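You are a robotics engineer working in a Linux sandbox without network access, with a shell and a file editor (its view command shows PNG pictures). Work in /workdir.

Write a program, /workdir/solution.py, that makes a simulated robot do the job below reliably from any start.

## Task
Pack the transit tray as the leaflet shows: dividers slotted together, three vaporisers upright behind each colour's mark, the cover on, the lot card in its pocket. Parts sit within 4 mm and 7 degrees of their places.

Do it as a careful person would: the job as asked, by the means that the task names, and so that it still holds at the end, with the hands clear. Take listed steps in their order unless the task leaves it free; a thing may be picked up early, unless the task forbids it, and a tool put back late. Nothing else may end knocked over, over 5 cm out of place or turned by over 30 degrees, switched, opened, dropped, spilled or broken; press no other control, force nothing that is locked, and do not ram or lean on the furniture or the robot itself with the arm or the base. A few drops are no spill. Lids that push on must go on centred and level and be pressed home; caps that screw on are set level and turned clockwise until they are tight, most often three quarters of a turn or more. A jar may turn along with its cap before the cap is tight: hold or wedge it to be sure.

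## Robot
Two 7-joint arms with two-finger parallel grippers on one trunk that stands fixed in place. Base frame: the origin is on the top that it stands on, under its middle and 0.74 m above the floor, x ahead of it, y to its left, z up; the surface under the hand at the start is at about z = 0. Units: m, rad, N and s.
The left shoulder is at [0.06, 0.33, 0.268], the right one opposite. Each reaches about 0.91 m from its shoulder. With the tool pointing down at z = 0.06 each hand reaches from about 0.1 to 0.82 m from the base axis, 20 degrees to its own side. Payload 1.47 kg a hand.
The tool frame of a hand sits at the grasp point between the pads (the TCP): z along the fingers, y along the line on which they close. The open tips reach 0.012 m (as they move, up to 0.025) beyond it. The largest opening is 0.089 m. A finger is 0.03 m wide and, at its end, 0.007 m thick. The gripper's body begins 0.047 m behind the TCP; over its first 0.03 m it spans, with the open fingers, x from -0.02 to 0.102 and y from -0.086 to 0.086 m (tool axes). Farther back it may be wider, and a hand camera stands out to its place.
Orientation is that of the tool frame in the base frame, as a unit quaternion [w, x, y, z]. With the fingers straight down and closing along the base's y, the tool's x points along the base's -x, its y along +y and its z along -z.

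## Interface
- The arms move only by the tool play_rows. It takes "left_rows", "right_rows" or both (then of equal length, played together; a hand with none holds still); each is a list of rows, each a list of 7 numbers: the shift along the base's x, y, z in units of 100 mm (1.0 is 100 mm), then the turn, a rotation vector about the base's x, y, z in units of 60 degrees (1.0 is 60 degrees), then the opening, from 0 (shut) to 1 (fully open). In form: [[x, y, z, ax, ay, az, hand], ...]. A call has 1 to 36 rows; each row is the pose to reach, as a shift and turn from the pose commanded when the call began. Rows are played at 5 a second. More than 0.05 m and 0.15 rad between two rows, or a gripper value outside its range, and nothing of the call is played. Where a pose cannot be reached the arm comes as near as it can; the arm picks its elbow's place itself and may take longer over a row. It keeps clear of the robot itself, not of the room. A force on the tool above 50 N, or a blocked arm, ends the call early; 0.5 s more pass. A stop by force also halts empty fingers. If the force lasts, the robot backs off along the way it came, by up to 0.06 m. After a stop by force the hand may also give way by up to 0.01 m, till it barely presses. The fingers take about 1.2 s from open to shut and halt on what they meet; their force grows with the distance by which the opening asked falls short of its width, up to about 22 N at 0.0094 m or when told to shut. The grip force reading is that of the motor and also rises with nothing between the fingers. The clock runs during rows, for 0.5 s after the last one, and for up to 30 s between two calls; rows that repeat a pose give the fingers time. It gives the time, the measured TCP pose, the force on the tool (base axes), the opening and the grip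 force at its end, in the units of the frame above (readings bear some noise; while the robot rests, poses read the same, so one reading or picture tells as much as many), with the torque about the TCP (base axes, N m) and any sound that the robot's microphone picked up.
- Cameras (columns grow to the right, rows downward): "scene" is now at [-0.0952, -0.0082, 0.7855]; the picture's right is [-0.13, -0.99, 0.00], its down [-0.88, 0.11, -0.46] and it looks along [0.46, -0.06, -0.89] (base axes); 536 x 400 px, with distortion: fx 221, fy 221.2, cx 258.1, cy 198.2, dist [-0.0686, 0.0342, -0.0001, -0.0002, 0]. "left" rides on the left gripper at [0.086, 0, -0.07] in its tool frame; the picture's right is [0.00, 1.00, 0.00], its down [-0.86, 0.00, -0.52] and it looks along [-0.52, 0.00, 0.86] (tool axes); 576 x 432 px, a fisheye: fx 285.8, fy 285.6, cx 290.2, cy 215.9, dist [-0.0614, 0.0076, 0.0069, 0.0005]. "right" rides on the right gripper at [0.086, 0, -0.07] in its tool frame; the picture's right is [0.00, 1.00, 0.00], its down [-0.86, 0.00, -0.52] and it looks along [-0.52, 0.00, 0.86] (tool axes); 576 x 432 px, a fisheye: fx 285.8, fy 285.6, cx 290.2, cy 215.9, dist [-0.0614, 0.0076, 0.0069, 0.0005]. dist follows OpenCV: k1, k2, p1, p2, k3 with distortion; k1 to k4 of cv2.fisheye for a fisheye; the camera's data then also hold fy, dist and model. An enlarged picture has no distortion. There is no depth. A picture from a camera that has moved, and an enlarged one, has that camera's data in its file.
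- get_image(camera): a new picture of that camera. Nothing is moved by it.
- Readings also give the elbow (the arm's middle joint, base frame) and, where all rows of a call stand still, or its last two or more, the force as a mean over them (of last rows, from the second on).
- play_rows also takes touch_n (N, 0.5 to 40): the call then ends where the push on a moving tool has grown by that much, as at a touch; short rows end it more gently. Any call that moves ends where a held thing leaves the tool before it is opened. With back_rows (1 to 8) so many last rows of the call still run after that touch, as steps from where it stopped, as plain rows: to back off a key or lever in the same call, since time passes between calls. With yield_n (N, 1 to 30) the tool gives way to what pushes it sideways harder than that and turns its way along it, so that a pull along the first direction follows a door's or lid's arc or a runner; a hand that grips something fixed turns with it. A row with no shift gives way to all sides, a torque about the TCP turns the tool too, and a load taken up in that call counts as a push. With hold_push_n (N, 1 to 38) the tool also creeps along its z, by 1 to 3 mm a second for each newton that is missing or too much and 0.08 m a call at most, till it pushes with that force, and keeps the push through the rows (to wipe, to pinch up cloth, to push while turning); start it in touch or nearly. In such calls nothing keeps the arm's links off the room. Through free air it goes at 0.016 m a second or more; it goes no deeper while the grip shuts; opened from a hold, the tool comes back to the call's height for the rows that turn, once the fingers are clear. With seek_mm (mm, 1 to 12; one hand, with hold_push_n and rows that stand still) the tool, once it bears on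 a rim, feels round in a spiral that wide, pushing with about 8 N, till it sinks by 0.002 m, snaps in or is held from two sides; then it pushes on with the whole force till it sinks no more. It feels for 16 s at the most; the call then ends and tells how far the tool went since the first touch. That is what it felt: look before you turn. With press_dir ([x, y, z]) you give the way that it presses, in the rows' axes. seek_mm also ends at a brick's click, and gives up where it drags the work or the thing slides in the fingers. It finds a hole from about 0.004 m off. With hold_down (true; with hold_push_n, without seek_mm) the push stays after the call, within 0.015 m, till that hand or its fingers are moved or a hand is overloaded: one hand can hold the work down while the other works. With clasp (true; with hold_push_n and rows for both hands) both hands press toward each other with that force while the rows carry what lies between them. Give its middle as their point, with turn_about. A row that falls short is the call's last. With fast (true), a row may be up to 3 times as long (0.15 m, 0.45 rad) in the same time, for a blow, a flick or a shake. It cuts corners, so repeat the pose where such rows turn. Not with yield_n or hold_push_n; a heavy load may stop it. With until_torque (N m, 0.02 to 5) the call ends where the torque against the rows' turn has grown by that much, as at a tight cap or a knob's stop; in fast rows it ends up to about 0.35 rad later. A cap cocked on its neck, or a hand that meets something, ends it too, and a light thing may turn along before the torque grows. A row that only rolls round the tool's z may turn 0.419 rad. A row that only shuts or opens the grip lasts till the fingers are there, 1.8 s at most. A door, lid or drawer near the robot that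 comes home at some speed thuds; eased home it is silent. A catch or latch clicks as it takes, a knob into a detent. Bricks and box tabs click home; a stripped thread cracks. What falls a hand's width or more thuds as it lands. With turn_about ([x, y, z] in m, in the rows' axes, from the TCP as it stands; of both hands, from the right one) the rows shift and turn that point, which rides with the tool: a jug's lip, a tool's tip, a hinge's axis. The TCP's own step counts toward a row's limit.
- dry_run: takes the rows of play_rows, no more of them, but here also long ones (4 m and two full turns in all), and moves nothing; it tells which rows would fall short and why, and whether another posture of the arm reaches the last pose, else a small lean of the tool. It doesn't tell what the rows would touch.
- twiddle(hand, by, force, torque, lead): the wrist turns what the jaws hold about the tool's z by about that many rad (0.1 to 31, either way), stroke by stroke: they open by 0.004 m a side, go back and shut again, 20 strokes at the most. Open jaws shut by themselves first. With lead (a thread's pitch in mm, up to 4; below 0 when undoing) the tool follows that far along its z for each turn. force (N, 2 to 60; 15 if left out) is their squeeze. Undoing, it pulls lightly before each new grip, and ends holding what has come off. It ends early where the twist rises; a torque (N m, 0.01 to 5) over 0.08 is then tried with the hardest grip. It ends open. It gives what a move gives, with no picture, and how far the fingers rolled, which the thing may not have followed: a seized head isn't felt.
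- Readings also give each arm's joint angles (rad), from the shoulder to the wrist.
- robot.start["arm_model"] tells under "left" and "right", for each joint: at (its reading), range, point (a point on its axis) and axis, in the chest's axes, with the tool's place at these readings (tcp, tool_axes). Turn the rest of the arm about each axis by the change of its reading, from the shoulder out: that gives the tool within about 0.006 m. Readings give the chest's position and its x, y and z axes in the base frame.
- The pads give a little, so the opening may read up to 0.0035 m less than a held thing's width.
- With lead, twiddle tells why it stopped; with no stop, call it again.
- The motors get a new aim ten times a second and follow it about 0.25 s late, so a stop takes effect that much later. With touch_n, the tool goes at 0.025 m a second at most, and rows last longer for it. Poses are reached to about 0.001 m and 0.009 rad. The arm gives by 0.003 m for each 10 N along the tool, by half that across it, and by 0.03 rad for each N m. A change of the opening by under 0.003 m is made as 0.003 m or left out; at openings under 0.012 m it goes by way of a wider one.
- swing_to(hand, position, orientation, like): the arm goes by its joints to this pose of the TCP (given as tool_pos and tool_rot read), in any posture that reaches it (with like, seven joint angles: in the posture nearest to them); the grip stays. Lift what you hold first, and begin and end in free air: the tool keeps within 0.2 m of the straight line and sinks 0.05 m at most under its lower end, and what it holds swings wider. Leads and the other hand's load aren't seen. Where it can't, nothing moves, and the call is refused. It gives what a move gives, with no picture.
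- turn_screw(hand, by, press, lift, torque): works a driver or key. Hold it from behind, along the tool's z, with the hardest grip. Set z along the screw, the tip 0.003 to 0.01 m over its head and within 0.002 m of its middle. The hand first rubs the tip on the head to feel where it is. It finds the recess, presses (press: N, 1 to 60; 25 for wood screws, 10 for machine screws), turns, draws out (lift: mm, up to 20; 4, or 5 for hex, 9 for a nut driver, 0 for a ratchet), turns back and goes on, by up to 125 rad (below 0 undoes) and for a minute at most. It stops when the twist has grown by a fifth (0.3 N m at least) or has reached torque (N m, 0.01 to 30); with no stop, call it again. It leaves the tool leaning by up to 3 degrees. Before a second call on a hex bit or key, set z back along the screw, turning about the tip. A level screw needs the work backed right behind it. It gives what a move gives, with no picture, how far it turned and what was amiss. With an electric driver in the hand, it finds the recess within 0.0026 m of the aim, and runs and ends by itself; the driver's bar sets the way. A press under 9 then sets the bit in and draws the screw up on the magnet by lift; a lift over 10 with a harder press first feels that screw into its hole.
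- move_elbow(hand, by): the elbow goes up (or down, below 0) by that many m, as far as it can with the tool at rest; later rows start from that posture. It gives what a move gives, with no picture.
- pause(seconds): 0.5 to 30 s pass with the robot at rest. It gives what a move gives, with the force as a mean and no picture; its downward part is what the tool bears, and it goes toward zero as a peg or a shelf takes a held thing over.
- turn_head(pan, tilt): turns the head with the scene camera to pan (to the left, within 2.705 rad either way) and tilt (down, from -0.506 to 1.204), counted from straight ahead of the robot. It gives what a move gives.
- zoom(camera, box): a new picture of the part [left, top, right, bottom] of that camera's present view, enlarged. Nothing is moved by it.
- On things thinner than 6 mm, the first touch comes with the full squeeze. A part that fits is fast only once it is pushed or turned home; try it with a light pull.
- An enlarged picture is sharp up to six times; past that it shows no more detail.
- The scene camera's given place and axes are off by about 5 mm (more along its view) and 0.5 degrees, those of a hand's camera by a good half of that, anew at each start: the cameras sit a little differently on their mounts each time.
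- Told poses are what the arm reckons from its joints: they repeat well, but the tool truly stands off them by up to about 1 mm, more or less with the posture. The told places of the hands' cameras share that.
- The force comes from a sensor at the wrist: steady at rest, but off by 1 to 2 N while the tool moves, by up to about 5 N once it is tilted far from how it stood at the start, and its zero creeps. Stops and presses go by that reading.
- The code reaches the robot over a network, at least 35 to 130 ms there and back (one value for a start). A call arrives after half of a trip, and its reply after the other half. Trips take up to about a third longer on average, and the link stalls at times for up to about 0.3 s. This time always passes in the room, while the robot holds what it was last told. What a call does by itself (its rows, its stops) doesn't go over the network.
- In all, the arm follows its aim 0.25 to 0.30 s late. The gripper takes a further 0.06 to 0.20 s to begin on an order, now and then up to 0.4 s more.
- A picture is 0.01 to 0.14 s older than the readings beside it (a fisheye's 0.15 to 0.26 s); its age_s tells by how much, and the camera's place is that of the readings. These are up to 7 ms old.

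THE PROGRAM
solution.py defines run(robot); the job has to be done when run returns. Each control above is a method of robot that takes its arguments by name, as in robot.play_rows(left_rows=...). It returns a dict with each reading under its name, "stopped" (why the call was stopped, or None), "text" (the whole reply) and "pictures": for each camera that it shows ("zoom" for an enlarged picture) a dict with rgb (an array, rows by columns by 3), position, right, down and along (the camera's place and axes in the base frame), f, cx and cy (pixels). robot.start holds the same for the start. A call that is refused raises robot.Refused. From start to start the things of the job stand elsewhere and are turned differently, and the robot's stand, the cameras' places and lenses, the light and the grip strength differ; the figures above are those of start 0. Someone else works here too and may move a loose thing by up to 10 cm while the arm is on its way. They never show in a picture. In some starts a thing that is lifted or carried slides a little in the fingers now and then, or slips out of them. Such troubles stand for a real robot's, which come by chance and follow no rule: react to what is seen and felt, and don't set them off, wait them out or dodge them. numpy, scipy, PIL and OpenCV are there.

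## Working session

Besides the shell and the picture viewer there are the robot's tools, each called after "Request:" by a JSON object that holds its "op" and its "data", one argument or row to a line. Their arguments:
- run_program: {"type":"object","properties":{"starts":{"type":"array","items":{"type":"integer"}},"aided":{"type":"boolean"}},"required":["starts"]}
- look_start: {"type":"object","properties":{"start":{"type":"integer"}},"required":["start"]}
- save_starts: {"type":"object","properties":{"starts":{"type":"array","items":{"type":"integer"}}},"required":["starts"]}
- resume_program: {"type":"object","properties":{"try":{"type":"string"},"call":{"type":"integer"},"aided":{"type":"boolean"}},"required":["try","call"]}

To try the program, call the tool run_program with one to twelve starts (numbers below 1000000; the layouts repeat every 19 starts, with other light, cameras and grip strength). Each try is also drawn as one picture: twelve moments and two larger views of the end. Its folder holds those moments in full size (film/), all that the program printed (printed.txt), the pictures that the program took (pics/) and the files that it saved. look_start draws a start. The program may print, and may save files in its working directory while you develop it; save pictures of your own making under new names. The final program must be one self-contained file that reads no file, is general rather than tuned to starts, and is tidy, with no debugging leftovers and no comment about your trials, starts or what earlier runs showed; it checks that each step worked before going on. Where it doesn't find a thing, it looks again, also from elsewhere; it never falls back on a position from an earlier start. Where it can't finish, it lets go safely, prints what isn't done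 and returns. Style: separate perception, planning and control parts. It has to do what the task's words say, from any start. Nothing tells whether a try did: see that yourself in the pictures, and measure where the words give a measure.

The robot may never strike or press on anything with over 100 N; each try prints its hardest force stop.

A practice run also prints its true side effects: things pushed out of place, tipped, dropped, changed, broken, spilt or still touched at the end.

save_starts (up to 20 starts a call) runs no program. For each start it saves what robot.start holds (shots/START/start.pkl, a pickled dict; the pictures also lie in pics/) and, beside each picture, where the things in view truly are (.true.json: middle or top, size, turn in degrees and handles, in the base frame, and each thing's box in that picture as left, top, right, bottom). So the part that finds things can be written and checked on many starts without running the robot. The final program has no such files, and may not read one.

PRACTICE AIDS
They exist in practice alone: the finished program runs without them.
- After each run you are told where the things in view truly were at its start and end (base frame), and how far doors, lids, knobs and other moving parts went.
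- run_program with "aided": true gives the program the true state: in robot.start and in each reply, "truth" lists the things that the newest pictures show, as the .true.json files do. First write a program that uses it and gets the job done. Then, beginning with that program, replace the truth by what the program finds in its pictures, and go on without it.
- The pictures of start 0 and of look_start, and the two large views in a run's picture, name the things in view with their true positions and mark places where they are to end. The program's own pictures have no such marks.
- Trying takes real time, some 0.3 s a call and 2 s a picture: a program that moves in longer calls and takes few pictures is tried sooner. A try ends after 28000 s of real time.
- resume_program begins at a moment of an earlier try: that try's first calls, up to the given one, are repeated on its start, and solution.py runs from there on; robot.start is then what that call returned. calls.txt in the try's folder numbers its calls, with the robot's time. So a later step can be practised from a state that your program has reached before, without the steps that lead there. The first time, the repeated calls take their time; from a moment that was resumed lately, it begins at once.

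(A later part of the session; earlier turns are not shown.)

```bash
cd /workdir; cat src/c_see.py src/c_stray.py | tail -c +29001
```

```text
 = []
        for k in np.argsort(-merit.max(1)):
            if all(np.linalg.norm(centres[k] - centres[j]) > 8 or abs((turns[k] * turns[j]).sum(0)).min() < 0.96
                   for j in kept):
                kept.append(k)
        return [shift(*centres[k]) @ turn(*Rotation.from_matrix(turns[k]).as_rotvec()) @ shift(*-self.centre)
                for k in kept]


def spot_strays(views, kind, colour, setting, tray):
    """Rough poses at which a fallen part may lie, the likeliest first."""
    region = block((0, 640), (tray[1, 3] - 400, tray[1, 3] + 520), (0, 150))
    hull = Hull(views, kind, colour, setting, region, 4.0, 3)
    poses = []
    for pose in sorted((hull.lay(blob, 16)[0] for blob in hull.blobs(14)),
                       key=lambda pose: 0.2 * ramp(distance(pose, tray), 250.0, 600.0) - hull.score(pose)):
        if hull.score(pose) > 0.2 and all(
                np.linalg.norm(middle_of(kind, pose) - middle_of(kind, other)) > 20 for other in poses):
            poses.append(pose)
    return poses


def turned_over(kind, pose, *rotation):
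    """The pose of a part that is turned about its middle."""
    return pose @ shift(z=kind.height / 2) @ turn(*rotation) @ shift(z=-kind.height / 2)


def fit_lying(views, kind, guess, clutter):
    """The pose of a part in any attitude, by its edges."""
    def pose(p):
        return turned_over(kind, guess @ shift(*p[:3]), *p[3:])

    values, qualities = settle(views, kind.shape, lambda p, v: inverse(v.camera) @ pose(p),
                               (4.0, 4.0, 4.0, 0.12, 0.12, 0.12), clutter, first=(5.0, 4.0, 3.0))
    return Fit(pose(values), np.mean(qualities))


def lettering(views, card):
    """The contrast that the views in front of a card show where its lettering should be."""
    spots, contrast = block(22, (-1.2, -1.2), (27, 45)).at(card).lattice(12), 0.0
    for view in views:
        shown = spots[~hidden(spots, view.eye, view.hand)]
        if moved(inverse(card), view.eye)[1] < -25.0 and len(shown) > len(spots) / 2:
            light = np.log(sample(view.smooth, view.project(shown)[None])[..., 1])
            contrast = max(contrast, np.percentile(light, 80) - np.percentile(light, 15))
    return contrast


def locate(views, kind, colour, guess, setting):
    """The exact pose of a part near a rough one, from close views."""
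    points = painted_points(kind)
    centre, reach = moved(guess, points.mean(0)), np.ptp(points, axis=0).max() / 2 + 35
    region = Box(np.eye(4), np.maximum(centre - reach, (-FAR, -FAR, -2.5)), centre + reach)
    hull = Hull(views, kind, colour, setting, region, 2.5)
    starts = [guess] + hull.lay(centre)[:5]
    if kind is COVER:
        handle = moved(starts[1], hull.centre) - hull.centre
        starts = [on_table(*handle[:2], heading(starts[1]) + yaw, handle[2]) for yaw in around(0.1, 0.05)]
    elif kind is not CARD:
        starts += [turned_over(kind, start, np.pi) for start in starts]
    fits = [fit_lying(views, kind, start, setting.known) for start in starts]
    pose, quality = max(fits, key=lambda fit: fit.quality * (hull.score(fit.pose) + 0.1))
    ways = [pose] + [turned_over(kind, pose, *np.pi * axis) for axis in np.eye(3)[0 if kind is CARD else 2:]]
    ways.sort(key=lambda way: np.linalg.norm(rotation_between(way, guess)))
    pose = max(ways, key=lambda way: max(lettering(views, way), 0.1)) if kind is CARD else ways[0]
    return Fit(pose, quality * ramp(hull.score(pose), 0.0, 0.25))


def at_rest(kind, pose):
    """A part's pose with a side flat on the bench, if it's nearly so."""
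    axis = abs(pose[2, :3]).argmax()
    up, middle = pose[:3, axis] * np.sign(pose[2, axis]), middle_of(kind, pose)
    flat = (shift(*middle[:2], (*kind.half, kind.height / 2)[axis]) @ turn(*np.cross(up, (0, 0, 1)))
            @ shift(*-middle) @ pose)
    corners = bulk(kind)[0].lattice()
    return flat if abs(moved(flat, corners) - moved(pose, corners)).max() < 3.0 else pose
```

```bash
cd /workdir; cat src/d_plan.py
```

```text
# =============================================================================
# Planning: what is where, and what is to go where
# =============================================================================

CARD_LEAN = np.radians(14.0)    # keeps the hand off the cover while the card goes in


@dataclass(eq=False)
class Part:
    """A part that still stands outside the tray."""
    kind: Kind
    pose: np.ndarray
    colour: str = ""
    slot: int = None            # in the rack
    stray: bool = False         # it has fallen, or stands anyhow

    def blocks(self, margin=0.0):
        return [b.at(self.pose) for b in bulk(self.kind, margin)]


@dataclass(eq=False)
class Place:
    """A part's place in the frame of the tray.

    The part is let go at the pose release. On its way there it meets a guide
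    at each of the heights above that pose that guides lists.
    """
    kind: Kind
    seat: np.ndarray
    release: np.ndarray
    guides: tuple
    colour: str = ""
    tried: bool = False         # a part has been brought to it
    filled: bool = False

    def __str__(self):
        return f"{self.colour} {self.kind.name}".strip()

    def takes(self, part):
        return part.kind is self.kind and part.colour == self.colour

    def holds(self, tray, part):
        """Whether a part sits here already."""
        seats = [tray @ self.seat @ turn(z=yaw) for yaw in ways_round(self.kind)]
        return self.takes(part) and any(
            distance(seat, part.pose) < 3.0 and np.linalg.norm(rotation_between(seat, part.pose)) < 0.09
            for seat in seats)


def ways_round(kind):
    """All parts but the card fit either way round."""
    return (0.0,) if kind is CARD else (0.0, np.pi)


def packing_list(marks):
    """All places, in the order of the leaflet."""
    crest = FLOOR + LONG.height
    places = []
    for side in (1, -1):
        seat = shift(0, side * PITCH_Y / 2, FLOOR)
        places.append(Place(LONG, seat, seat, (RIM - FLOOR,)))
    for k in (0, -1, 1):
        seat = on_table(k * PITCH_X, 0, np.pi / 2, FLOOR)
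        short_by = SHORT.height - SHORT.grip_z + 2.0    # the fingers don't fit between the long ones
        places.append(Place(SHORT, seat, seat @ shift(z=short_by),
                            (crest - FLOOR - short_by, RIM - FLOOR - short_by, 23.0 - short_by)))
    for k, colour in enumerate(marks):
        for row in (0, 1, -1):
            seat = shift((k - 1.5) * PITCH_X, row * PITCH_Y, FLOOR)
            places.append(Place(VAPORISER, seat, seat, (crest - FLOOR, RIM - FLOOR), colour))
    seat = shift(z=LEDGE)
    places.append(Place(COVER, seat, seat, (RIM - LEDGE,)))
    upright = turn(z=np.pi / 2)
    places.append(Place(CARD, shift(POCKET_X, 0, FLOOR) @ upright,
                        shift(POCKET_X - 0.7, 0, 16.0) @ turn(y=CARD_LEAN) @ upright, (POCKET_TOP - 16.0,)))
    return places


class Scene:
    """The tray, its places and the parts that are still outside it."""

    def __init__(self):
        self.tray = self.rack = None
        self.places = []
        self.loose = []
        self.doubted = []       # poses at which a closer look did not bear a part out
        self.fumbled = []       # poses of the tool at which a grasp went wrong

    def doubts(self, pose):
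        return sum(distance(pose, other) < 12.0 for other in self.doubted)

    def candidates(self, place):
        """The standing parts that may go to a place next; the rack is emptied from its front."""
        parts = [part for part in self.loose if place.takes(part) and not part.stray]
        return parts if place.kind is VAPORISER else parts[:1]

    def unfilled(self):
        return [place for place in self.places if not place.filled]

    def due(self):
        """The next place of each colour in the present step of the leaflet."""
        step = [place for place in self.unfilled() if place.kind is self.unfilled()[0].kind]
        return [place for k, place in enumerate(step) if not any(map(place.takes, step[:k]))]

    def lacking(self):
        """The open places for which no part is known."""
        places = self.unfilled()
        return [place for k, place in enumerate(places)
                if sum(map(place.takes, places[k:])) > sum(map(place.takes, self.loose))]

    def packed(self, *kinds):
        return [place for place in self.places if place.filled and (place.kind in kinds or not kinds)]

    def outline(self):
        return tray_shape([(place.kind, place.seat) for place in self.packed(LONG, SHORT)])

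    def parts(self, but=None):
        """All parts but one, whether loose or packed; the card's pocket is left to the tray."""
        packed = [Part(place.kind, self.tray @ place.seat, place.colour)
                  for place in self.packed(LONG, SHORT, VAPORISER) if place is not but]
        return [part for part in self.loose if part is not but] + packed

    def blocks(self, but=None, margin=0.0):
        return [b for part in self.parts(but) for b in part.blocks(margin)]

    def fixtures(self):
        """Blocks for the tray, the cover on it, the rack and the leaflet."""
        cover = [b.at(place.seat) for place in self.packed(COVER) for b in bulk(COVER)]
        return [b.at(self.tray) for b in TRAY.solids + cover] + [b.at(self.rack) for b in RACK_BLOCKS + [LEAFLET]]

    def setting(self, kind, colour):
        """What is known to stand round a part that is sought."""
        alike = [part for part in self.parts() if passes_for(paint(part.kind, part.colour), paint(kind, colour))]
        return Setting(self.blocks(margin=1.5) + self.fixtures() + pillar_blocks(),
                       [b for part in alike for b in part.blocks(3.0)] + [LEAFLET.at(self.rack)])


# =============================================================================
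# Planning: the arms' reach, grasps and paths
# =============================================================================

CARRY_Z = 135.0         # of a carried part's underside
CLEAR_Z = 140.0 + FINGERTIP     # of the TCP when the fingers pass over everything
TRAVEL_Z = 300.0        # of the TCP when the arm swings
PILLARS = ((60.0, 330.0, 50.0), (60.0, -330.0, 50.0), (0.0, 0.0, 45.0))     # x, y, radius

Grasp = namedtuple("Grasp", "cost width pose")      # the tool's pose in the part's frame
Route = namedtuple("Route", "cost model part grasp release")    # released in the tray's frame


class ArmModel:
    """The kinematics of one arm with its forearm at a given roll.

    Rolled over, the wrist stands beyond the hand, which spares the elbow close to the arm's base.
    """

    def __init__(self, start, side, forearm=0.0):
        model = start["arm_model"][side]
        chest = shift(*1000 * np.array(start["chest position"]))
        chest[:3, :3] = np.transpose(start["chest axes"])
        tool = shift(*1000 * np.array(model["tcp"]))
        tool[:3, :3] = Rotation.from_matrix(np.transpose(model["tool_axes"])).as_matrix()
        self.side, self.forearm, self.tool = side, forearm, chest @ tool
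        self.rest, self.limits = np.array(model["at"]), np.array(model["range"])
        self.points = moved(chest, 1000 * np.array(model["point"]))
        self.axes = np.array(model["axis"]) @ chest[:3, :3].T
        self.base = self.points[0, :2]

    def forward(self, angles):
        """The tool's pose and the Jacobian."""
        chain, axes, points = np.eye(4), [], []
        for axis, point, angle in zip(self.axes, self.points, angles - self.rest):
            axes.append(chain[:3, :3] @ axis)
            points.append(moved(chain, point))
            chain = chain @ shift(*point) @ turn(*axis * angle) @ shift(*-point)
        pose = chain @ self.tool
        return pose, np.vstack([np.cross(axes, pose[:3, 3] - points).T, np.transpose(axes)])

    def polar(self, pose):
        """The distance and the bearing of a pose from the arm's base."""
        x, y = pose[:2, 3] - self.base
        return np.hypot(x, y), np.arctan2(y, x)

    def roll(self, pose):
        """The hand's heading against the outward direction; the wrist ends near half a turn."""
        return wrap(heading(pose) - self.polar(pose)[1] + self.forearm * self.axes[0, 2])

    def posture(self, pose):
        """Joint angles for a pose, or None."""
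        weights = np.array([1, 1, 1, 300, 300, 300]) / 1000
        angles = np.array([0.8, -0.5, -0.6, 2.4, self.forearm, -1.1, 0.0] if self.forearm else
                          [0.0, -0.3, 0.0, 2.2, 0.0, 1.3, 0.0])
        angles[0] += self.polar(pose)[1] * self.axes[0, 2]
        free = [0, 1, 2, 3, 5, 6] if self.forearm else [0, 1, 3, 4, 5, 6]
        angles[6] = rotation_between(self.forward(angles)[0], pose)[2] * self.forward(angles)[1][5, 6]
        for _ in range(40):
            reached, jacobian = self.forward(angles)
            error = weights * np.r_[pose[:3, 3] - reached[:3, 3], rotation_between(reached, pose)]
            if np.linalg.norm(error) < 1e-4:
                angles[6] = wrap(angles[6])
                return angles
            slopes = weights[:, None] * jacobian[:, free]
            change = slopes.T @ np.linalg.solve(slopes @ slopes.T + 1e-4 * np.eye(6), error)
            angles[free] += change * min(1.0, 0.4 / abs(change).max())
        return None

    def strain(self, pose):
        """A cost that grows as a pose nears the ends of the arm's reach."""
        angles = self.posture(pose)
        if angles is None:
            return np.inf
        room = np.minimum(angles - self.limits[:, 0], self.limits[:, 1] - angles)
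        folded = self.limits[3, 1] - angles[3]
        if min(room[[1, 4, 5, 6]]) < 0.06 or folded < -0.03:
            return np.inf
        span = pose[:2, 3] - self.base
        post = np.linalg.norm(self.base + span * np.clip(-self.base @ span / (span @ span), 0, 1))
        other_arm = np.linalg.norm(moved(pose, [(0, 0, 0), (60, 0, -70)])[:, :2] - self.base * (1, -1), axis=1)
        return (4 * ramp(post, 140.0, 95.0) + 6 * ramp(other_arm.min(), 235.0, 195.0)
                + 3 * ramp(abs(angles[5]), 0.4, 0.1)
                + 2 * ramp(room[5], 0.3, 0.06) + 3 * ramp(folded, 0.2, -0.03) + 3 * ramp(angles[3], 1.3, 0.6)
                + ramp(room[6], 0.7, 0.0) * (1 + 3 * ramp(folded, 0.15, -0.1) + 4 * bool(self.forearm)))

    def overhead(self, pose, z):
        """A pose that the arm can take at a height over another, or as nearly over it as it can."""
        beyond = max(0.0, 1.0 - 380.0 / self.polar(pose)[0]) * bool(self.forearm)
        return shift(*beyond * (self.base - pose[:2, 3]), max(0.0, z - pose[2, 3])) @ pose

    def path(self, start, end, direct=False):
        """Poses from one to another that keep off the arm's base and, unless direct, the wrist's end stop."""
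        (near, first), (far, last) = self.polar(start), self.polar(end)
        rolled = self.roll(end) - self.roll(start)
        if abs(wrap(heading(end) - heading(start))) < 0.3 and distance(start, end) < 60:
            rolled = wrap(rolled)
        yaw = 0.0 if direct else last - first + rolled
        lean = rotation_between(turn(z=yaw) @ start, end)
        keep_off = min(near, far, 260.0)
        nearest = np.linalg.norm(np.linspace(start[:2, 3], end[:2, 3], 30) - self.base, axis=1).min()
        stretch = np.clip(keep_off / nearest, 1.0, 6.0)
        count = int(max(stretch * distance(start, end) / 27, (abs(yaw) + np.linalg.norm(lean)) / 0.09)) + 2
        poses = []
        for t in (1 - np.cos(np.pi * np.arange(1, count + 1) / count)) / 2:
            pose = turn(*lean * t) @ turn(z=yaw * t) @ start
            pose[:3, 3] = (1 - t) * start[:3, 3] + t * end[:3, 3]
            outward = pose[:2, 3] - self.base
            pose[:2, 3] = self.base + outward * max(1.0, keep_off / np.linalg.norm(outward))
            poses.append(pose)
        return poses


def pillar_blocks():
    return [block((x - r, x + r), (y - r, y + r), (0, 250)) for x, y, r in PILLARS]


def hand_at(pose, opening):
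    return [b.at(pose) for b in hand_blocks(opening) + WRIST_BLOCKS]


def clearance(pose, opening, obstacles):
    """The least distance of the hand at a pose from some blocks and from the robot's pillars."""
    hand = hand_at(pose, opening)
    points = np.vstack([b.lattice(3) for b in hand])
    gaps = [(np.hypot(points[:, 0] - x, points[:, 1] - y) - radius).min() for x, y, radius in PILLARS]
    return min(gaps + [separation(hand, [b for b in obstacles if b.gap(pose[None, :3, 3])[0] < 240])])


def grasps(kind):
    """The ways to hold a part by its top."""
    ways = [(0.0, kind.width, 0.0, 0.0)]
    if kind is VAPORISER:
        ways += [(2.5, 22.6, np.pi / 2, 0.0)]
        ways += [(cost + 4 * abs(pitch), width, yaw, pitch) for cost, width, yaw, _ in ways
                 for pitch in (-0.45, -0.25, 0.25, 0.45)]
    return [Grasp(cost, width, shift(z=kind.grip_z + 9 * abs(pitch)) @ turn(z=yaw + side) @ turn(y=pitch)
                  @ shift(z=FINGERTIP) @ POINT_DOWN)
            for cost, width, yaw, pitch in ways for side in (0.0, np.pi)]


def approach_opening(width):
    return width + (24.0 if width > 6 else 9.0)


def lookout(part, grasp):
    """The pose above a grasp from which the hand camera examines a part."""
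    tool = part.pose @ grasp.pose
    if part.kind is VAPORISER:
        return shift(z=60.0) @ tool
    if part.kind is COVER:
        return shift(z=100.0) @ tool
    return shift(*-30.0 * part.pose[:3, 1]) @ shift(z=140.0 - part.kind.grip_z) @ tool


def lifted(part_pose, grasp):
    """The tool's pose when a part has been raised along its own axis to the carrying height."""
    return part_pose @ shift(z=CARRY_Z - part_pose[2, 3]) @ grasp.pose


def endings(fees, scene, part, place, grasp):
    """The ways to put in a part that is held so; fees tells what using each arm's model costs."""
    for (model, fee), yaw in itertools.product(fees.items(), ways_round(place.kind)):
        release = place.release @ turn(z=yaw)
        tool = scene.tray @ release @ grasp.pose
        cost = fee + grasp.cost + 3 * ramp(clearance(tool, grasp.width, []), 15.0, -5.0)
        cost += max(model.strain(tool), model.strain(lifted(scene.tray @ release, grasp)))
        if np.isfinite(cost):
            yield Route(cost, model, part, grasp, release)


def near_leaflets(tool):
    """A cost that grows as the hand's camera nears the boards at the back of the bench."""
    return ramp(moved(tool, CAMERA_MOUNT[:3, 3])[0], 480.0, 620.0)


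def routes(fees, scene, part, place):
    """The ways to take a standing part to its place."""
    obstacles = scene.blocks(but=part)
    found = []
    for grasp in grasps(part.kind):
        if found and grasp.cost > min(route.cost for route in found) + 3.0:
            continue
        tool = part.pose @ grasp.pose
        gap = clearance(tool, approach_opening(grasp.width), obstacles)
        if gap < 0.5:
            continue
        for route in endings(fees, scene, part, place, grasp):
            model = route.model
            cost = route.cost + near_leaflets(tool) + 2 * ramp(gap, 12.0, 0.0) * (part.kind is VAPORISER)
            cost += 0.1 * abs(model.roll(scene.tray @ route.release @ grasp.pose) - model.roll(tool))
            cost += max(model.strain(tool), model.strain(lifted(part.pose, grasp)))
            if np.isfinite(cost):
                found.append(route._replace(cost=cost))
    return found


def slanted(kind, level, slide, tilt, depth):
    """A divider's pose against its place, when it is tilted about a level of its leading end."""
    return shift(slide + kind.half[0], 0, level) @ turn(y=tilt) @ shift(-kind.half[0], 0, -depth)


def descent(start, end, care):
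    """Heights from start down to end, closely spaced round those where a touch is likely."""
    heights, z = [], start
    while z > end + 1e-6:
        slow = any(-3.0 < z - level <= 3.5 + 1e-6 for level in care)
        ahead = [level + 3.5 for level in care if level + 3.5 < z - 1e-6]
        z = max(end, z - 1.2) if slow else max([end, z - 30.0] + ahead)
        heights += [z] * (2 if not slow and z in ahead else 1)
    return heights


def viewpoints(model, centre, obstacles):
    """Poses from which a hand camera looks at a spot: some choices for each quarter turn round it."""
    quarters = []
    for quarter in range(4):
        choices = []
        for swing, out in itertools.product((0.0, -0.5, 0.5), (35.0, 0.0, -35.0)):
            yaw = (quarter - 1) * np.pi / 2 + swing
            pose = centre @ turn(z=yaw) @ shift(out, 0, (200.0, 250.0)[quarter % 2]) @ POINT_DOWN
            cost = model.strain(pose) + 5 * ramp(clearance(pose, FULL_OPENING, obstacles), 25.0, 0.0)
            if cost < 5:
                choices.append((cost + abs(swing) + abs(out - 35) / 70, pose))
        quarters.append([pose for _, pose in sorted(choices, key=lambda choice: choice[0])[:3]])
    return [choices for choices in quarters if choices]
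```

```bash
cd /workdir; cat src/d_rescue.py src/e_arm.py
```

```text
# =============================================================================
# Planning: taking up a fallen part and passing it from hand to hand
# =============================================================================

PASS_Z = 330.0          # of the TCP when a part is passed on
PASS_COST, EASY, HOPELESS = 2.0, 9.0, 20.0
SLACK = 10.0            # by which the fingers stand open round such a part

Lift = namedtuple("Lift", "cost model grasp tool gape")     # gape: the opening at which the fingers meet the part
Push = namedtuple("Push", "cost model tool way")
Exchange = namedtuple("Exchange", "cost pose grasp")


def cheapest(options):
    return options[0].cost if options else np.inf


def axes(x, z):
    """The turn whose z axis lies along z and whose x axis lies as near to x as it can."""
    z = z / np.linalg.norm(z)
    y = np.cross(z, x) / np.linalg.norm(np.cross(z, x))
    return turn(*Rotation.from_matrix(np.c_[np.cross(y, z), y, z]).as_rotvec())


def other_grasps(kind):
    """All ways to hold a part across one of its sizes; the fingers come square on to the edges of a plate."""
    half = np.array([*kind.half, 45.0 if kind is VAPORISER else kind.height / 2])
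    for across in np.flatnonzero(half < 31.0) if kind is not COVER else ():
        side, u, v = np.roll(np.eye(3), -across, axis=0)
        by_edges = kind is not VAPORISER and across != 1
        depths = ((0.5, half[1] + 5.0), (1.0, half[1] - 0.3)) if by_edges else ((0.3, 7.0), (0.8, 2.0))
        room = np.maximum(half - (7.0 if by_edges else 14.0), 0.0)
        spots = [np.linspace(-r, r, 1 + int(np.ceil(r / 9.0))) for r in (room @ u, room @ v)]
        for angle, a, b, (cost, depth) in itertools.product(np.arange(16) * np.pi / 8, *spots, depths):
            ahead, width = np.cos(angle) * u + np.sin(angle) * v, 2 * half[across]
            if by_edges and abs(ahead[1]) < 0.99:
                continue
            tips = shift(*a * u + b * v + depth * ahead) @ shift(z=half[2])
            pose = tips @ axes(np.cross(side, ahead), ahead) @ shift(z=-fingertip(width))
            if separation([box.at(pose) for box in hand_blocks(width + 1.0)], bulk(kind)) > 0:
                yield from (Grasp(cost, width, pose @ turn(z=roll)) for roll in (0.0, np.pi))


def side_by_side(one, other):
    """Whether two hands can hold a part at once, and each draw back from it."""
    def hand(grasp, back):
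        return hand_at(grasp.pose @ shift(z=-back), grasp.width + SLACK)

    return one.pose[:3, 2] @ other.pose[:3, 2] < 0.4 and all(
        separation(hand(one, first), hand(other, second)) > 3.0 for first, second in ((0, 0), (35, 0), (0, 35)))


def ready(side, grasp, ends):
    """Those of some ways to put a part in that are open to a hand that holds it so."""
    return [end for end in ends if end.model.side == side and np.allclose(end.grasp.pose, grasp.pose)]


def onward(side, grasp, ends):
    """What it costs to get a part from a grasp to its place; ends is sorted by cost."""
    costs = [end.cost for end in ready(side, grasp, ends)] + [ends[0].cost + 3 * PASS_COST]
    passed = (end.cost + PASS_COST for end in ends if end.model.side != side and side_by_side(grasp, end.grasp))
    return min(costs + [next(passed, np.inf)])


def way_in(tool):
    """The poses through which the hand comes down and then along its fingers to a grasp."""
    poised = tool @ shift(z=-45.0)
    return [shift(z=max(20.0, 220.0 - poised[2, 3])) @ poised, poised, tool]


def bites(part):
    """Grasps of a fallen part, each with a price, the tool's pose and the opening at which the fingers meet it.

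    The fingers may come in steeper than a plate leans; they right it as they shut.
    """
    for grasp in grasps(part.kind)[:2]:
        yield grasp.cost, grasp, part.pose @ grasp.pose, grasp.width
    for grasp in other_grasps(part.kind):
        square = part.pose @ grasp.pose
        yield grasp.cost, grasp, square, grasp.width
        if grasp.width < 6.0 and abs(square[2, 1]) > 0.3:
            pads = shift(z=FINGERTIP - 8.0)
            for skew in (0.3, 0.45, 0.6):
                tool = square @ pads @ turn(x=skew * np.sign(square[2, 1])) @ inverse(pads)
                gape = grasp.width + 18.0 * np.tan(skew)
                if separation(hand_at(tool, gape + 2.0), part.blocks()) > 0:
                    yield grasp.cost + 5 * skew, grasp, tool, gape


def lifts(fees, scene, part, ends, pushed=np.eye(4)):
    """The ways to take up a fallen part, as it lies or once it has been pushed, the cheapest first."""
    obstacles, clear, found = scene.blocks(but=part) + scene.fixtures(), [], []
    for price, grasp, tool, gape in bites(Part(part.kind, pushed @ part.pose)):
        tilt = np.arccos(np.clip(-tool[2, 2], -1, 1))
        if tilt > 1.1 or separation(hand_at(tool, gape + SLACK), [BENCH]) < -0.5:
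            continue
        poses = [tool @ shift(z=-back) for back in (0.0, 20.0, 45.0)] + [shift(z=45.0) @ way_in(tool)[1]]
        gap = min(clearance(pose, gape + SLACK, obstacles) for pose in poses)
        tried = sum(distance(tool, other) < 25 and np.linalg.norm(rotation_between(tool, other)) < 0.3
                    for other in scene.fumbled)
        if gap > -2.0:
            price += 2 * tilt + 2 * ramp(gap, 10.0, 0.0) + 4 * ramp(gap, 0.5, -2.0) + 3 * tried + near_leaflets(tool)
            clear.append(Lift(price, None, grasp, tool, gape))
    for lift, (model, fee) in itertools.product(sorted(clear, key=lambda lift: lift.cost)[:60], fees.items()):
        cost = lift.cost + fee + max(map(model.strain, way_in(lift.tool)[::2]))
        if np.isfinite(cost):
            found.append(lift._replace(cost=cost + onward(model.side, lift.grasp, ends) - ends[0].cost, model=model))
    return sorted(found, key=lambda lift: lift.cost)


def ways_out(part, obstacles, quarter, length):
    """Level shifts of a length that don't jam a part, each with a cost and the frame of the side to be pushed."""
    def room(way):
        return separation([b.at(shift(*way)) for b in part.blocks()], obstacles)

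    middle, along = middle_of(part.kind, part.pose), part.pose[:3, 2 if part.kind is VAPORISER else 0]
    corners, tight = np.vstack([b.lattice() for b in part.blocks()]), min(room((0, 0, 0)), 0.0)
    z = max(corners[:, 2].min(), 0.0) + min(0.4 * np.ptp(corners[:, 2]), 8.0)
    side = on_table(*middle[:2], np.arctan2(along[1], along[0]) + quarter * np.pi / 2, z)
    for drift in around(0.31, 0.15):
        way = (side @ turn(z=drift))[:3, 0] * length
        gaps = [room(way * t) for t in (0.1, 0.2, 0.4, 0.6, 0.8, 1.0)]
        if min(gaps) > tight - 3.0:
            cost = length / 60 + 3 * abs(drift) - min(*gaps, tight) - 0.1 * min(gaps[-1], 20.0)
            yield cost, side @ shift(moved(inverse(side), corners)[:, 0].min()), way


def pushers(obstacles, side, way):
    """The poses, each with a cost, from which the shut fingers can push a side of a part along a way."""
    for yaw, (aside, lean) in itertools.product(
            np.arange(4) * np.pi / 2, ((0.0, 0.0), (6.0, 0.0), (-6.0, 0.0), (5.0, -0.3), (-5.0, 0.3))):
        behind = 18.0 + 3.0 * abs(np.cos(yaw))
        tool = side @ shift(-behind, aside) @ turn(x=lean) @ turn(z=yaw) @ shift(z=FINGERTIP) @ POINT_DOWN
        poses = [shift(*way * t) @ tool for t in (1.0, 0.67, 0.33, 0.0)] + way_in(tool)[:2]
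        gap = min(clearance(pose, 0.0, obstacles) for pose in poses)
        if gap > 0.5 and separation(hand_at(tool, 0.0), [BENCH]) > -0.5:
            yield 0.15 * abs(aside) + abs(lean) + 2 * ramp(gap, 8.0, 0.0), tool


def pushes(fees, scene, part, ends):
    """The ways to push a part to where it can be gripped, or at least elsewhere, the cheapest first."""
    obstacles, found = scene.blocks(but=part) + scene.fixtures() + pillar_blocks(), []
    for quarter, length in itertools.product(range(4), (48.0, 72.0, 100.0, 135.0)):
        clear = sorted((Push(price + cost, None, tool, way)
                        for price, side, way in ways_out(part, obstacles, quarter, length)
                        for cost, tool in pushers(obstacles, side, way)), key=lambda push: push.cost)
        if not clear:
            continue
        after = lifts(fees, scene, part, ends, shift(*clear[0].way * (1 - 8.0 / length)))
        for push, (model, fee) in itertools.product(clear[:8], fees.items()):
            cost = push.cost + fee + max(model.strain(shift(*push.way * t) @ push.tool) for t in (0.0, 1.0))
            if np.isfinite(cost):
                found.append(push._replace(cost=cost + (after[0].cost if after else HOPELESS), model=model))
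    return sorted(found, key=lambda push: push.cost)


def presentations(giver, held, wanted):
    """Poses of a part in front of the robot at which both hands lean in on it from their own sides."""
    first, second = held.pose[:3, 2], wanted.pose[:3, 2]
    across = axes(first + second + 0.1 * held.pose[:3, 0], first - second)
    between = shift(*(held.pose[:3, 3] + wanted.pose[:3, 3]) / 2) @ across
    level = axes(np.array([0, 0, -1.0]), np.array([0, -giver.base[1], 0]))
    for x, yaw, pitch in itertools.product((310.0, 390.0), (0.0, -0.5, 0.5), (0.0, -0.5, 0.5)):
        yield 0.5 * (abs(yaw) + abs(pitch)), on_table(x, 0, yaw, PASS_Z) @ turn(y=pitch) @ level @ inverse(between)


def exchanges(giver, taker, kind, held, ends):
    """The ways to pass a held part to the other hand, the cheapest first."""
    def priced(some):
        return [(grasp.cost + onward(taker.side, grasp, ends), grasp) for grasp in some if side_by_side(held, grasp)]

    wanted, found = priced(grasps(kind)[:2]), []
    if not any(cost < ends[0].cost + PASS_COST + 1.0 for cost, _ in wanted):
        wanted += [(cost + 2 * ramp(held.pose[:3, 2] @ grasp.pose[:3, 2], 0.0, -1.0), grasp)
                   for cost, grasp in priced(other_grasps(kind))]
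    for price, grasp in sorted(wanted, key=lambda choice: choice[0])[:8]:
        for fee, pose in presentations(giver, held, grasp):
            cost = price + fee + giver.strain(pose @ held.pose)
            cost += max(taker.strain(pose @ grasp.pose @ shift(z=-back)) for back in (0.0, 150.0))
            if np.isfinite(cost):
                found.append(Exchange(cost, pose, grasp))
    return sorted(found, key=lambda exchange: exchange.cost)


def sidelong(tool):
    """Poses behind a grasp from which the hand camera sees both sides of a part, and its edge."""
    return [tool @ shift(z=40.0) @ turn(x=angle) @ shift(z=-130.0) for angle in (-0.45, 0.45, 0.0)]


def set_down(model, part, grasp):
    """The pose in which a part that is held so stands on the bench where it lay, the hand straight above it."""
    tools = [on_table(*middle_of(part.kind, part.pose)[:2], heading(part.pose) + yaw) @ POINT_DOWN
             for yaw in (0.0, np.pi)]
    pose = min(tools, key=lambda tool: abs(model.roll(tool))) @ inverse(grasp.pose)
    return shift(z=-min(b.at(pose).lattice()[:, 2].min() for b in bulk(part.kind))) @ pose


# =============================================================================
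# Control: one arm
# =============================================================================

class Setback(Exception):
    """A step did not work out as planned."""


class Arm:
    """Moves one arm by absolute poses and takes pictures with its camera."""

    def __init__(self, robot, side):
        self.robot, self.side = robot, side
        self.plain, self.rolled_over = ArmModel(robot.start, side), ArmModel(robot.start, side, 2.8)
        self.model = self.plain
        self.reply = robot.start
        self.aim, self.opening = self.pose, min(self.width, FULL_OPENING)
        self.mount, self.calibrated = CAMERA_MOUNT, False
        self.lens = Lens(robot.start["pictures"][side])
        self.bench = bench_colour(robot.start["pictures"][side]["rgb"])

    def reading(self, name):
        return np.array(self.reply[f"{self.side}_{name}"], float)

    @property
    def pose(self):
        pose = shift(*1000 * self.reading("tool_pos"))
        pose[:3, :3] = Rotation.from_quat(np.roll(self.reading("tool_rot"), -1)).as_matrix()
        return pose

    @property
    def width(self):
        return 1000 * float(self.reading("grip_width"))

    def rows(self, poses):
        """Rows for some poses, counted from the pose that is commanded now."""
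        rows, before = [], np.zeros(3)
        for pose in poses:
            spin = rotation_between(self.aim, pose)
            other_way = spin * (1 - 2 * np.pi / max(np.linalg.norm(spin), 1e-9))
            before = min(spin, other_way, key=lambda s: np.linalg.norm(s - before))
            rows.append([*(pose[:3, 3] - self.aim[:3, 3]) / 100, *before / np.radians(60),
                         self.opening / FULL_OPENING])
        return {f"{self.side}_rows": np.array(rows).tolist()}

    def follow(self, poses, touch=None):
        """Plays a path; returns why it was stopped, or None."""
        options = {"touch_n": touch} if touch else {}
        for first in range(0, len(poses), 36):
            stretch = poses[first:first + 36]
            self.reply = self.robot.play_rows(**self.rows(stretch), **options)
            if self.reply["stopped"]:
                self.aim = self.pose
                return self.reply["stopped"]
            self.aim = stretch[-1]
            if not touch and distance(self.aim, self.pose) > 1.3:
                self.aim = self.pose
        return None

    def move(self, pose, direct=False):
        """Goes to a pose through free air."""
        stopped = self.follow(self.model.path(self.aim, pose, direct))
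        if stopped or distance(self.pose, pose) > 8.0:
            raise Setback(f"the {self.side} arm was held up: {stopped}")

    def lower(self, line, start, end, care, touch):
        """Feels its way down through the poses line(height); returns the height that it reaches."""
        stopped = self.follow([line(z) for z in descent(start, end, care)], touch)
        height = (self.pose[:3, 3] - line(0.0)[:3, 3]) @ (line(1.0)[:3, 3] - line(0.0)[:3, 3])
        if stopped:
            self.aim = line(height)
        return height

    def rise(self, z):
        if self.aim[2, 3] < z - 1.0:
            self.move(shift(z=z - self.aim[2, 3]) @ self.aim)

    def retreat(self, z):
        """Lifts the hand clear of the things and then on to a height, as far as the arm allows."""
        self.rise(CLEAR_Z)
        if self.aim[2, 3] < z - 1.0:
            self.follow(self.model.path(self.aim, self.model.overhead(self.aim, z)))

    def swing(self, pose, model):
        """Goes to a pose high over the things, by the joints or else along a path."""
        like = model.posture(pose)
        if like is None:
            return False
        try:
            self.reply = self.robot.swing_to(
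                hand=self.side, position=(pose[:3, 3] / 1000).tolist(),
                orientation=np.roll(Rotation.from_matrix(pose[:3, :3]).as_quat(), 1).tolist(),
                like=np.clip(like, *model.limits.T).tolist())
            self.aim = pose
        except self.robot.Refused:
            if self.reaches([pose]):
                self.follow(self.model.path(self.aim, pose))
        self.model = self.rolled_over if self.reading("joint angles")[4] > 1.8 else self.plain
        arrived = not self.reply["stopped"] and distance(pose, self.pose) < 3.0
        if not arrived:
            self.aim = self.pose
        return arrived

    def travel(self, pose, model=None):
        """Brings the hand to a pose over the things; False if it is out of reach."""
        model = model or self.plain
        turned = abs(model.roll(pose) - model.roll(self.aim))
        if distance(self.aim, pose) > 70.0 or turned > 0.5 or model is not self.model:
            self.retreat(TRAVEL_Z)
            if not self.swing(model.overhead(pose, TRAVEL_Z), model):
                return False
        if distance(self.aim, pose) < 0.5 and np.linalg.norm(rotation_between(self.aim, pose)) < 0.005:
            return True
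        if not self.reaches([pose]):
            return False
        self.move(pose)
        return True

    def reaches(self, poses, direct=False):
        """Whether the arm, from its present posture, can go through some poses in turn."""
        rows = []
        for start, end in zip([self.aim] + poses, poses):
            rows += self.model.path(start, end, direct)[::-1][::5][::-1]
        return "every row is in reach" in self.robot.dry_run(**self.rows(rows[:36]))["text"]

    def grip(self, opening):
        self.opening = opening
        self.reply = self.robot.play_rows(**self.rows([self.aim] * 2))

    def close_on(self, width, askew=0.0):
        """Shuts the fingers on something of a known width, or opens them again."""
        opening = self.opening
        self.grip(0.0)
        if not -1.0 < self.width - width < 2.0 + askew:
            self.grip(opening)
            raise Setback("the fingers missed it")

    def take(self, pose, width, askew=0.0):
        """Feels its way along the fingers to a pose and grips there; backs off if that fails."""
        start = self.aim
        try:
            short = self.lower(lambda z: pose @ shift(z=-z), distance(start, pose), -0.5, (8.0, 2.0), 2.5)
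            if short > 3.5:
                raise Setback("the fingers met something before it")
            if self.reply["stopped"]:       # the tips come forward as they shut
                self.move(self.aim @ shift(z=fingertip(self.opening) - fingertip(width) - 0.1), True)
            self.close_on(width, askew)
        except Setback:
            self.move(start, True)
            raise

    def look(self, points=None, lowest=400):
        """A wide view, or one that is enlarged on those of some points above a pixel row."""
        self.reply = self.robot.pause(seconds=0.5)
        if points is None:
            picture = self.robot.get_image(camera=self.side)["pictures"][self.side]
            self.bench = bench_colour(picture["rgb"])
        else:
            pixels = self.lens.project(moved(inverse(self.pose @ self.mount), points))
            pixels[:, 1] = np.minimum(pixels[:, 1], lowest)
            low, high = pixels.min(0) - 5, pixels.max(0) + 5
            half = np.clip((high - low).max() / 2, 48, self.lens.size[1] / 2)
            middle = np.clip((low + high) / 2, half, self.lens.size - half)
            box = np.rint([*middle - half, *middle + half]).astype(int).tolist()
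            picture = self.robot.zoom(camera=self.side, box=box)["pictures"]["zoom"]
        axes = Rotation.from_matrix(np.transpose([picture[k] for k in ("right", "down", "along")]))
        tool = self.pose
        tool[:3, :3] = axes.as_matrix() @ CAMERA_MOUNT[:3, :3].T
        return View(picture, tool, self.width, self.mount, self.bench)
```

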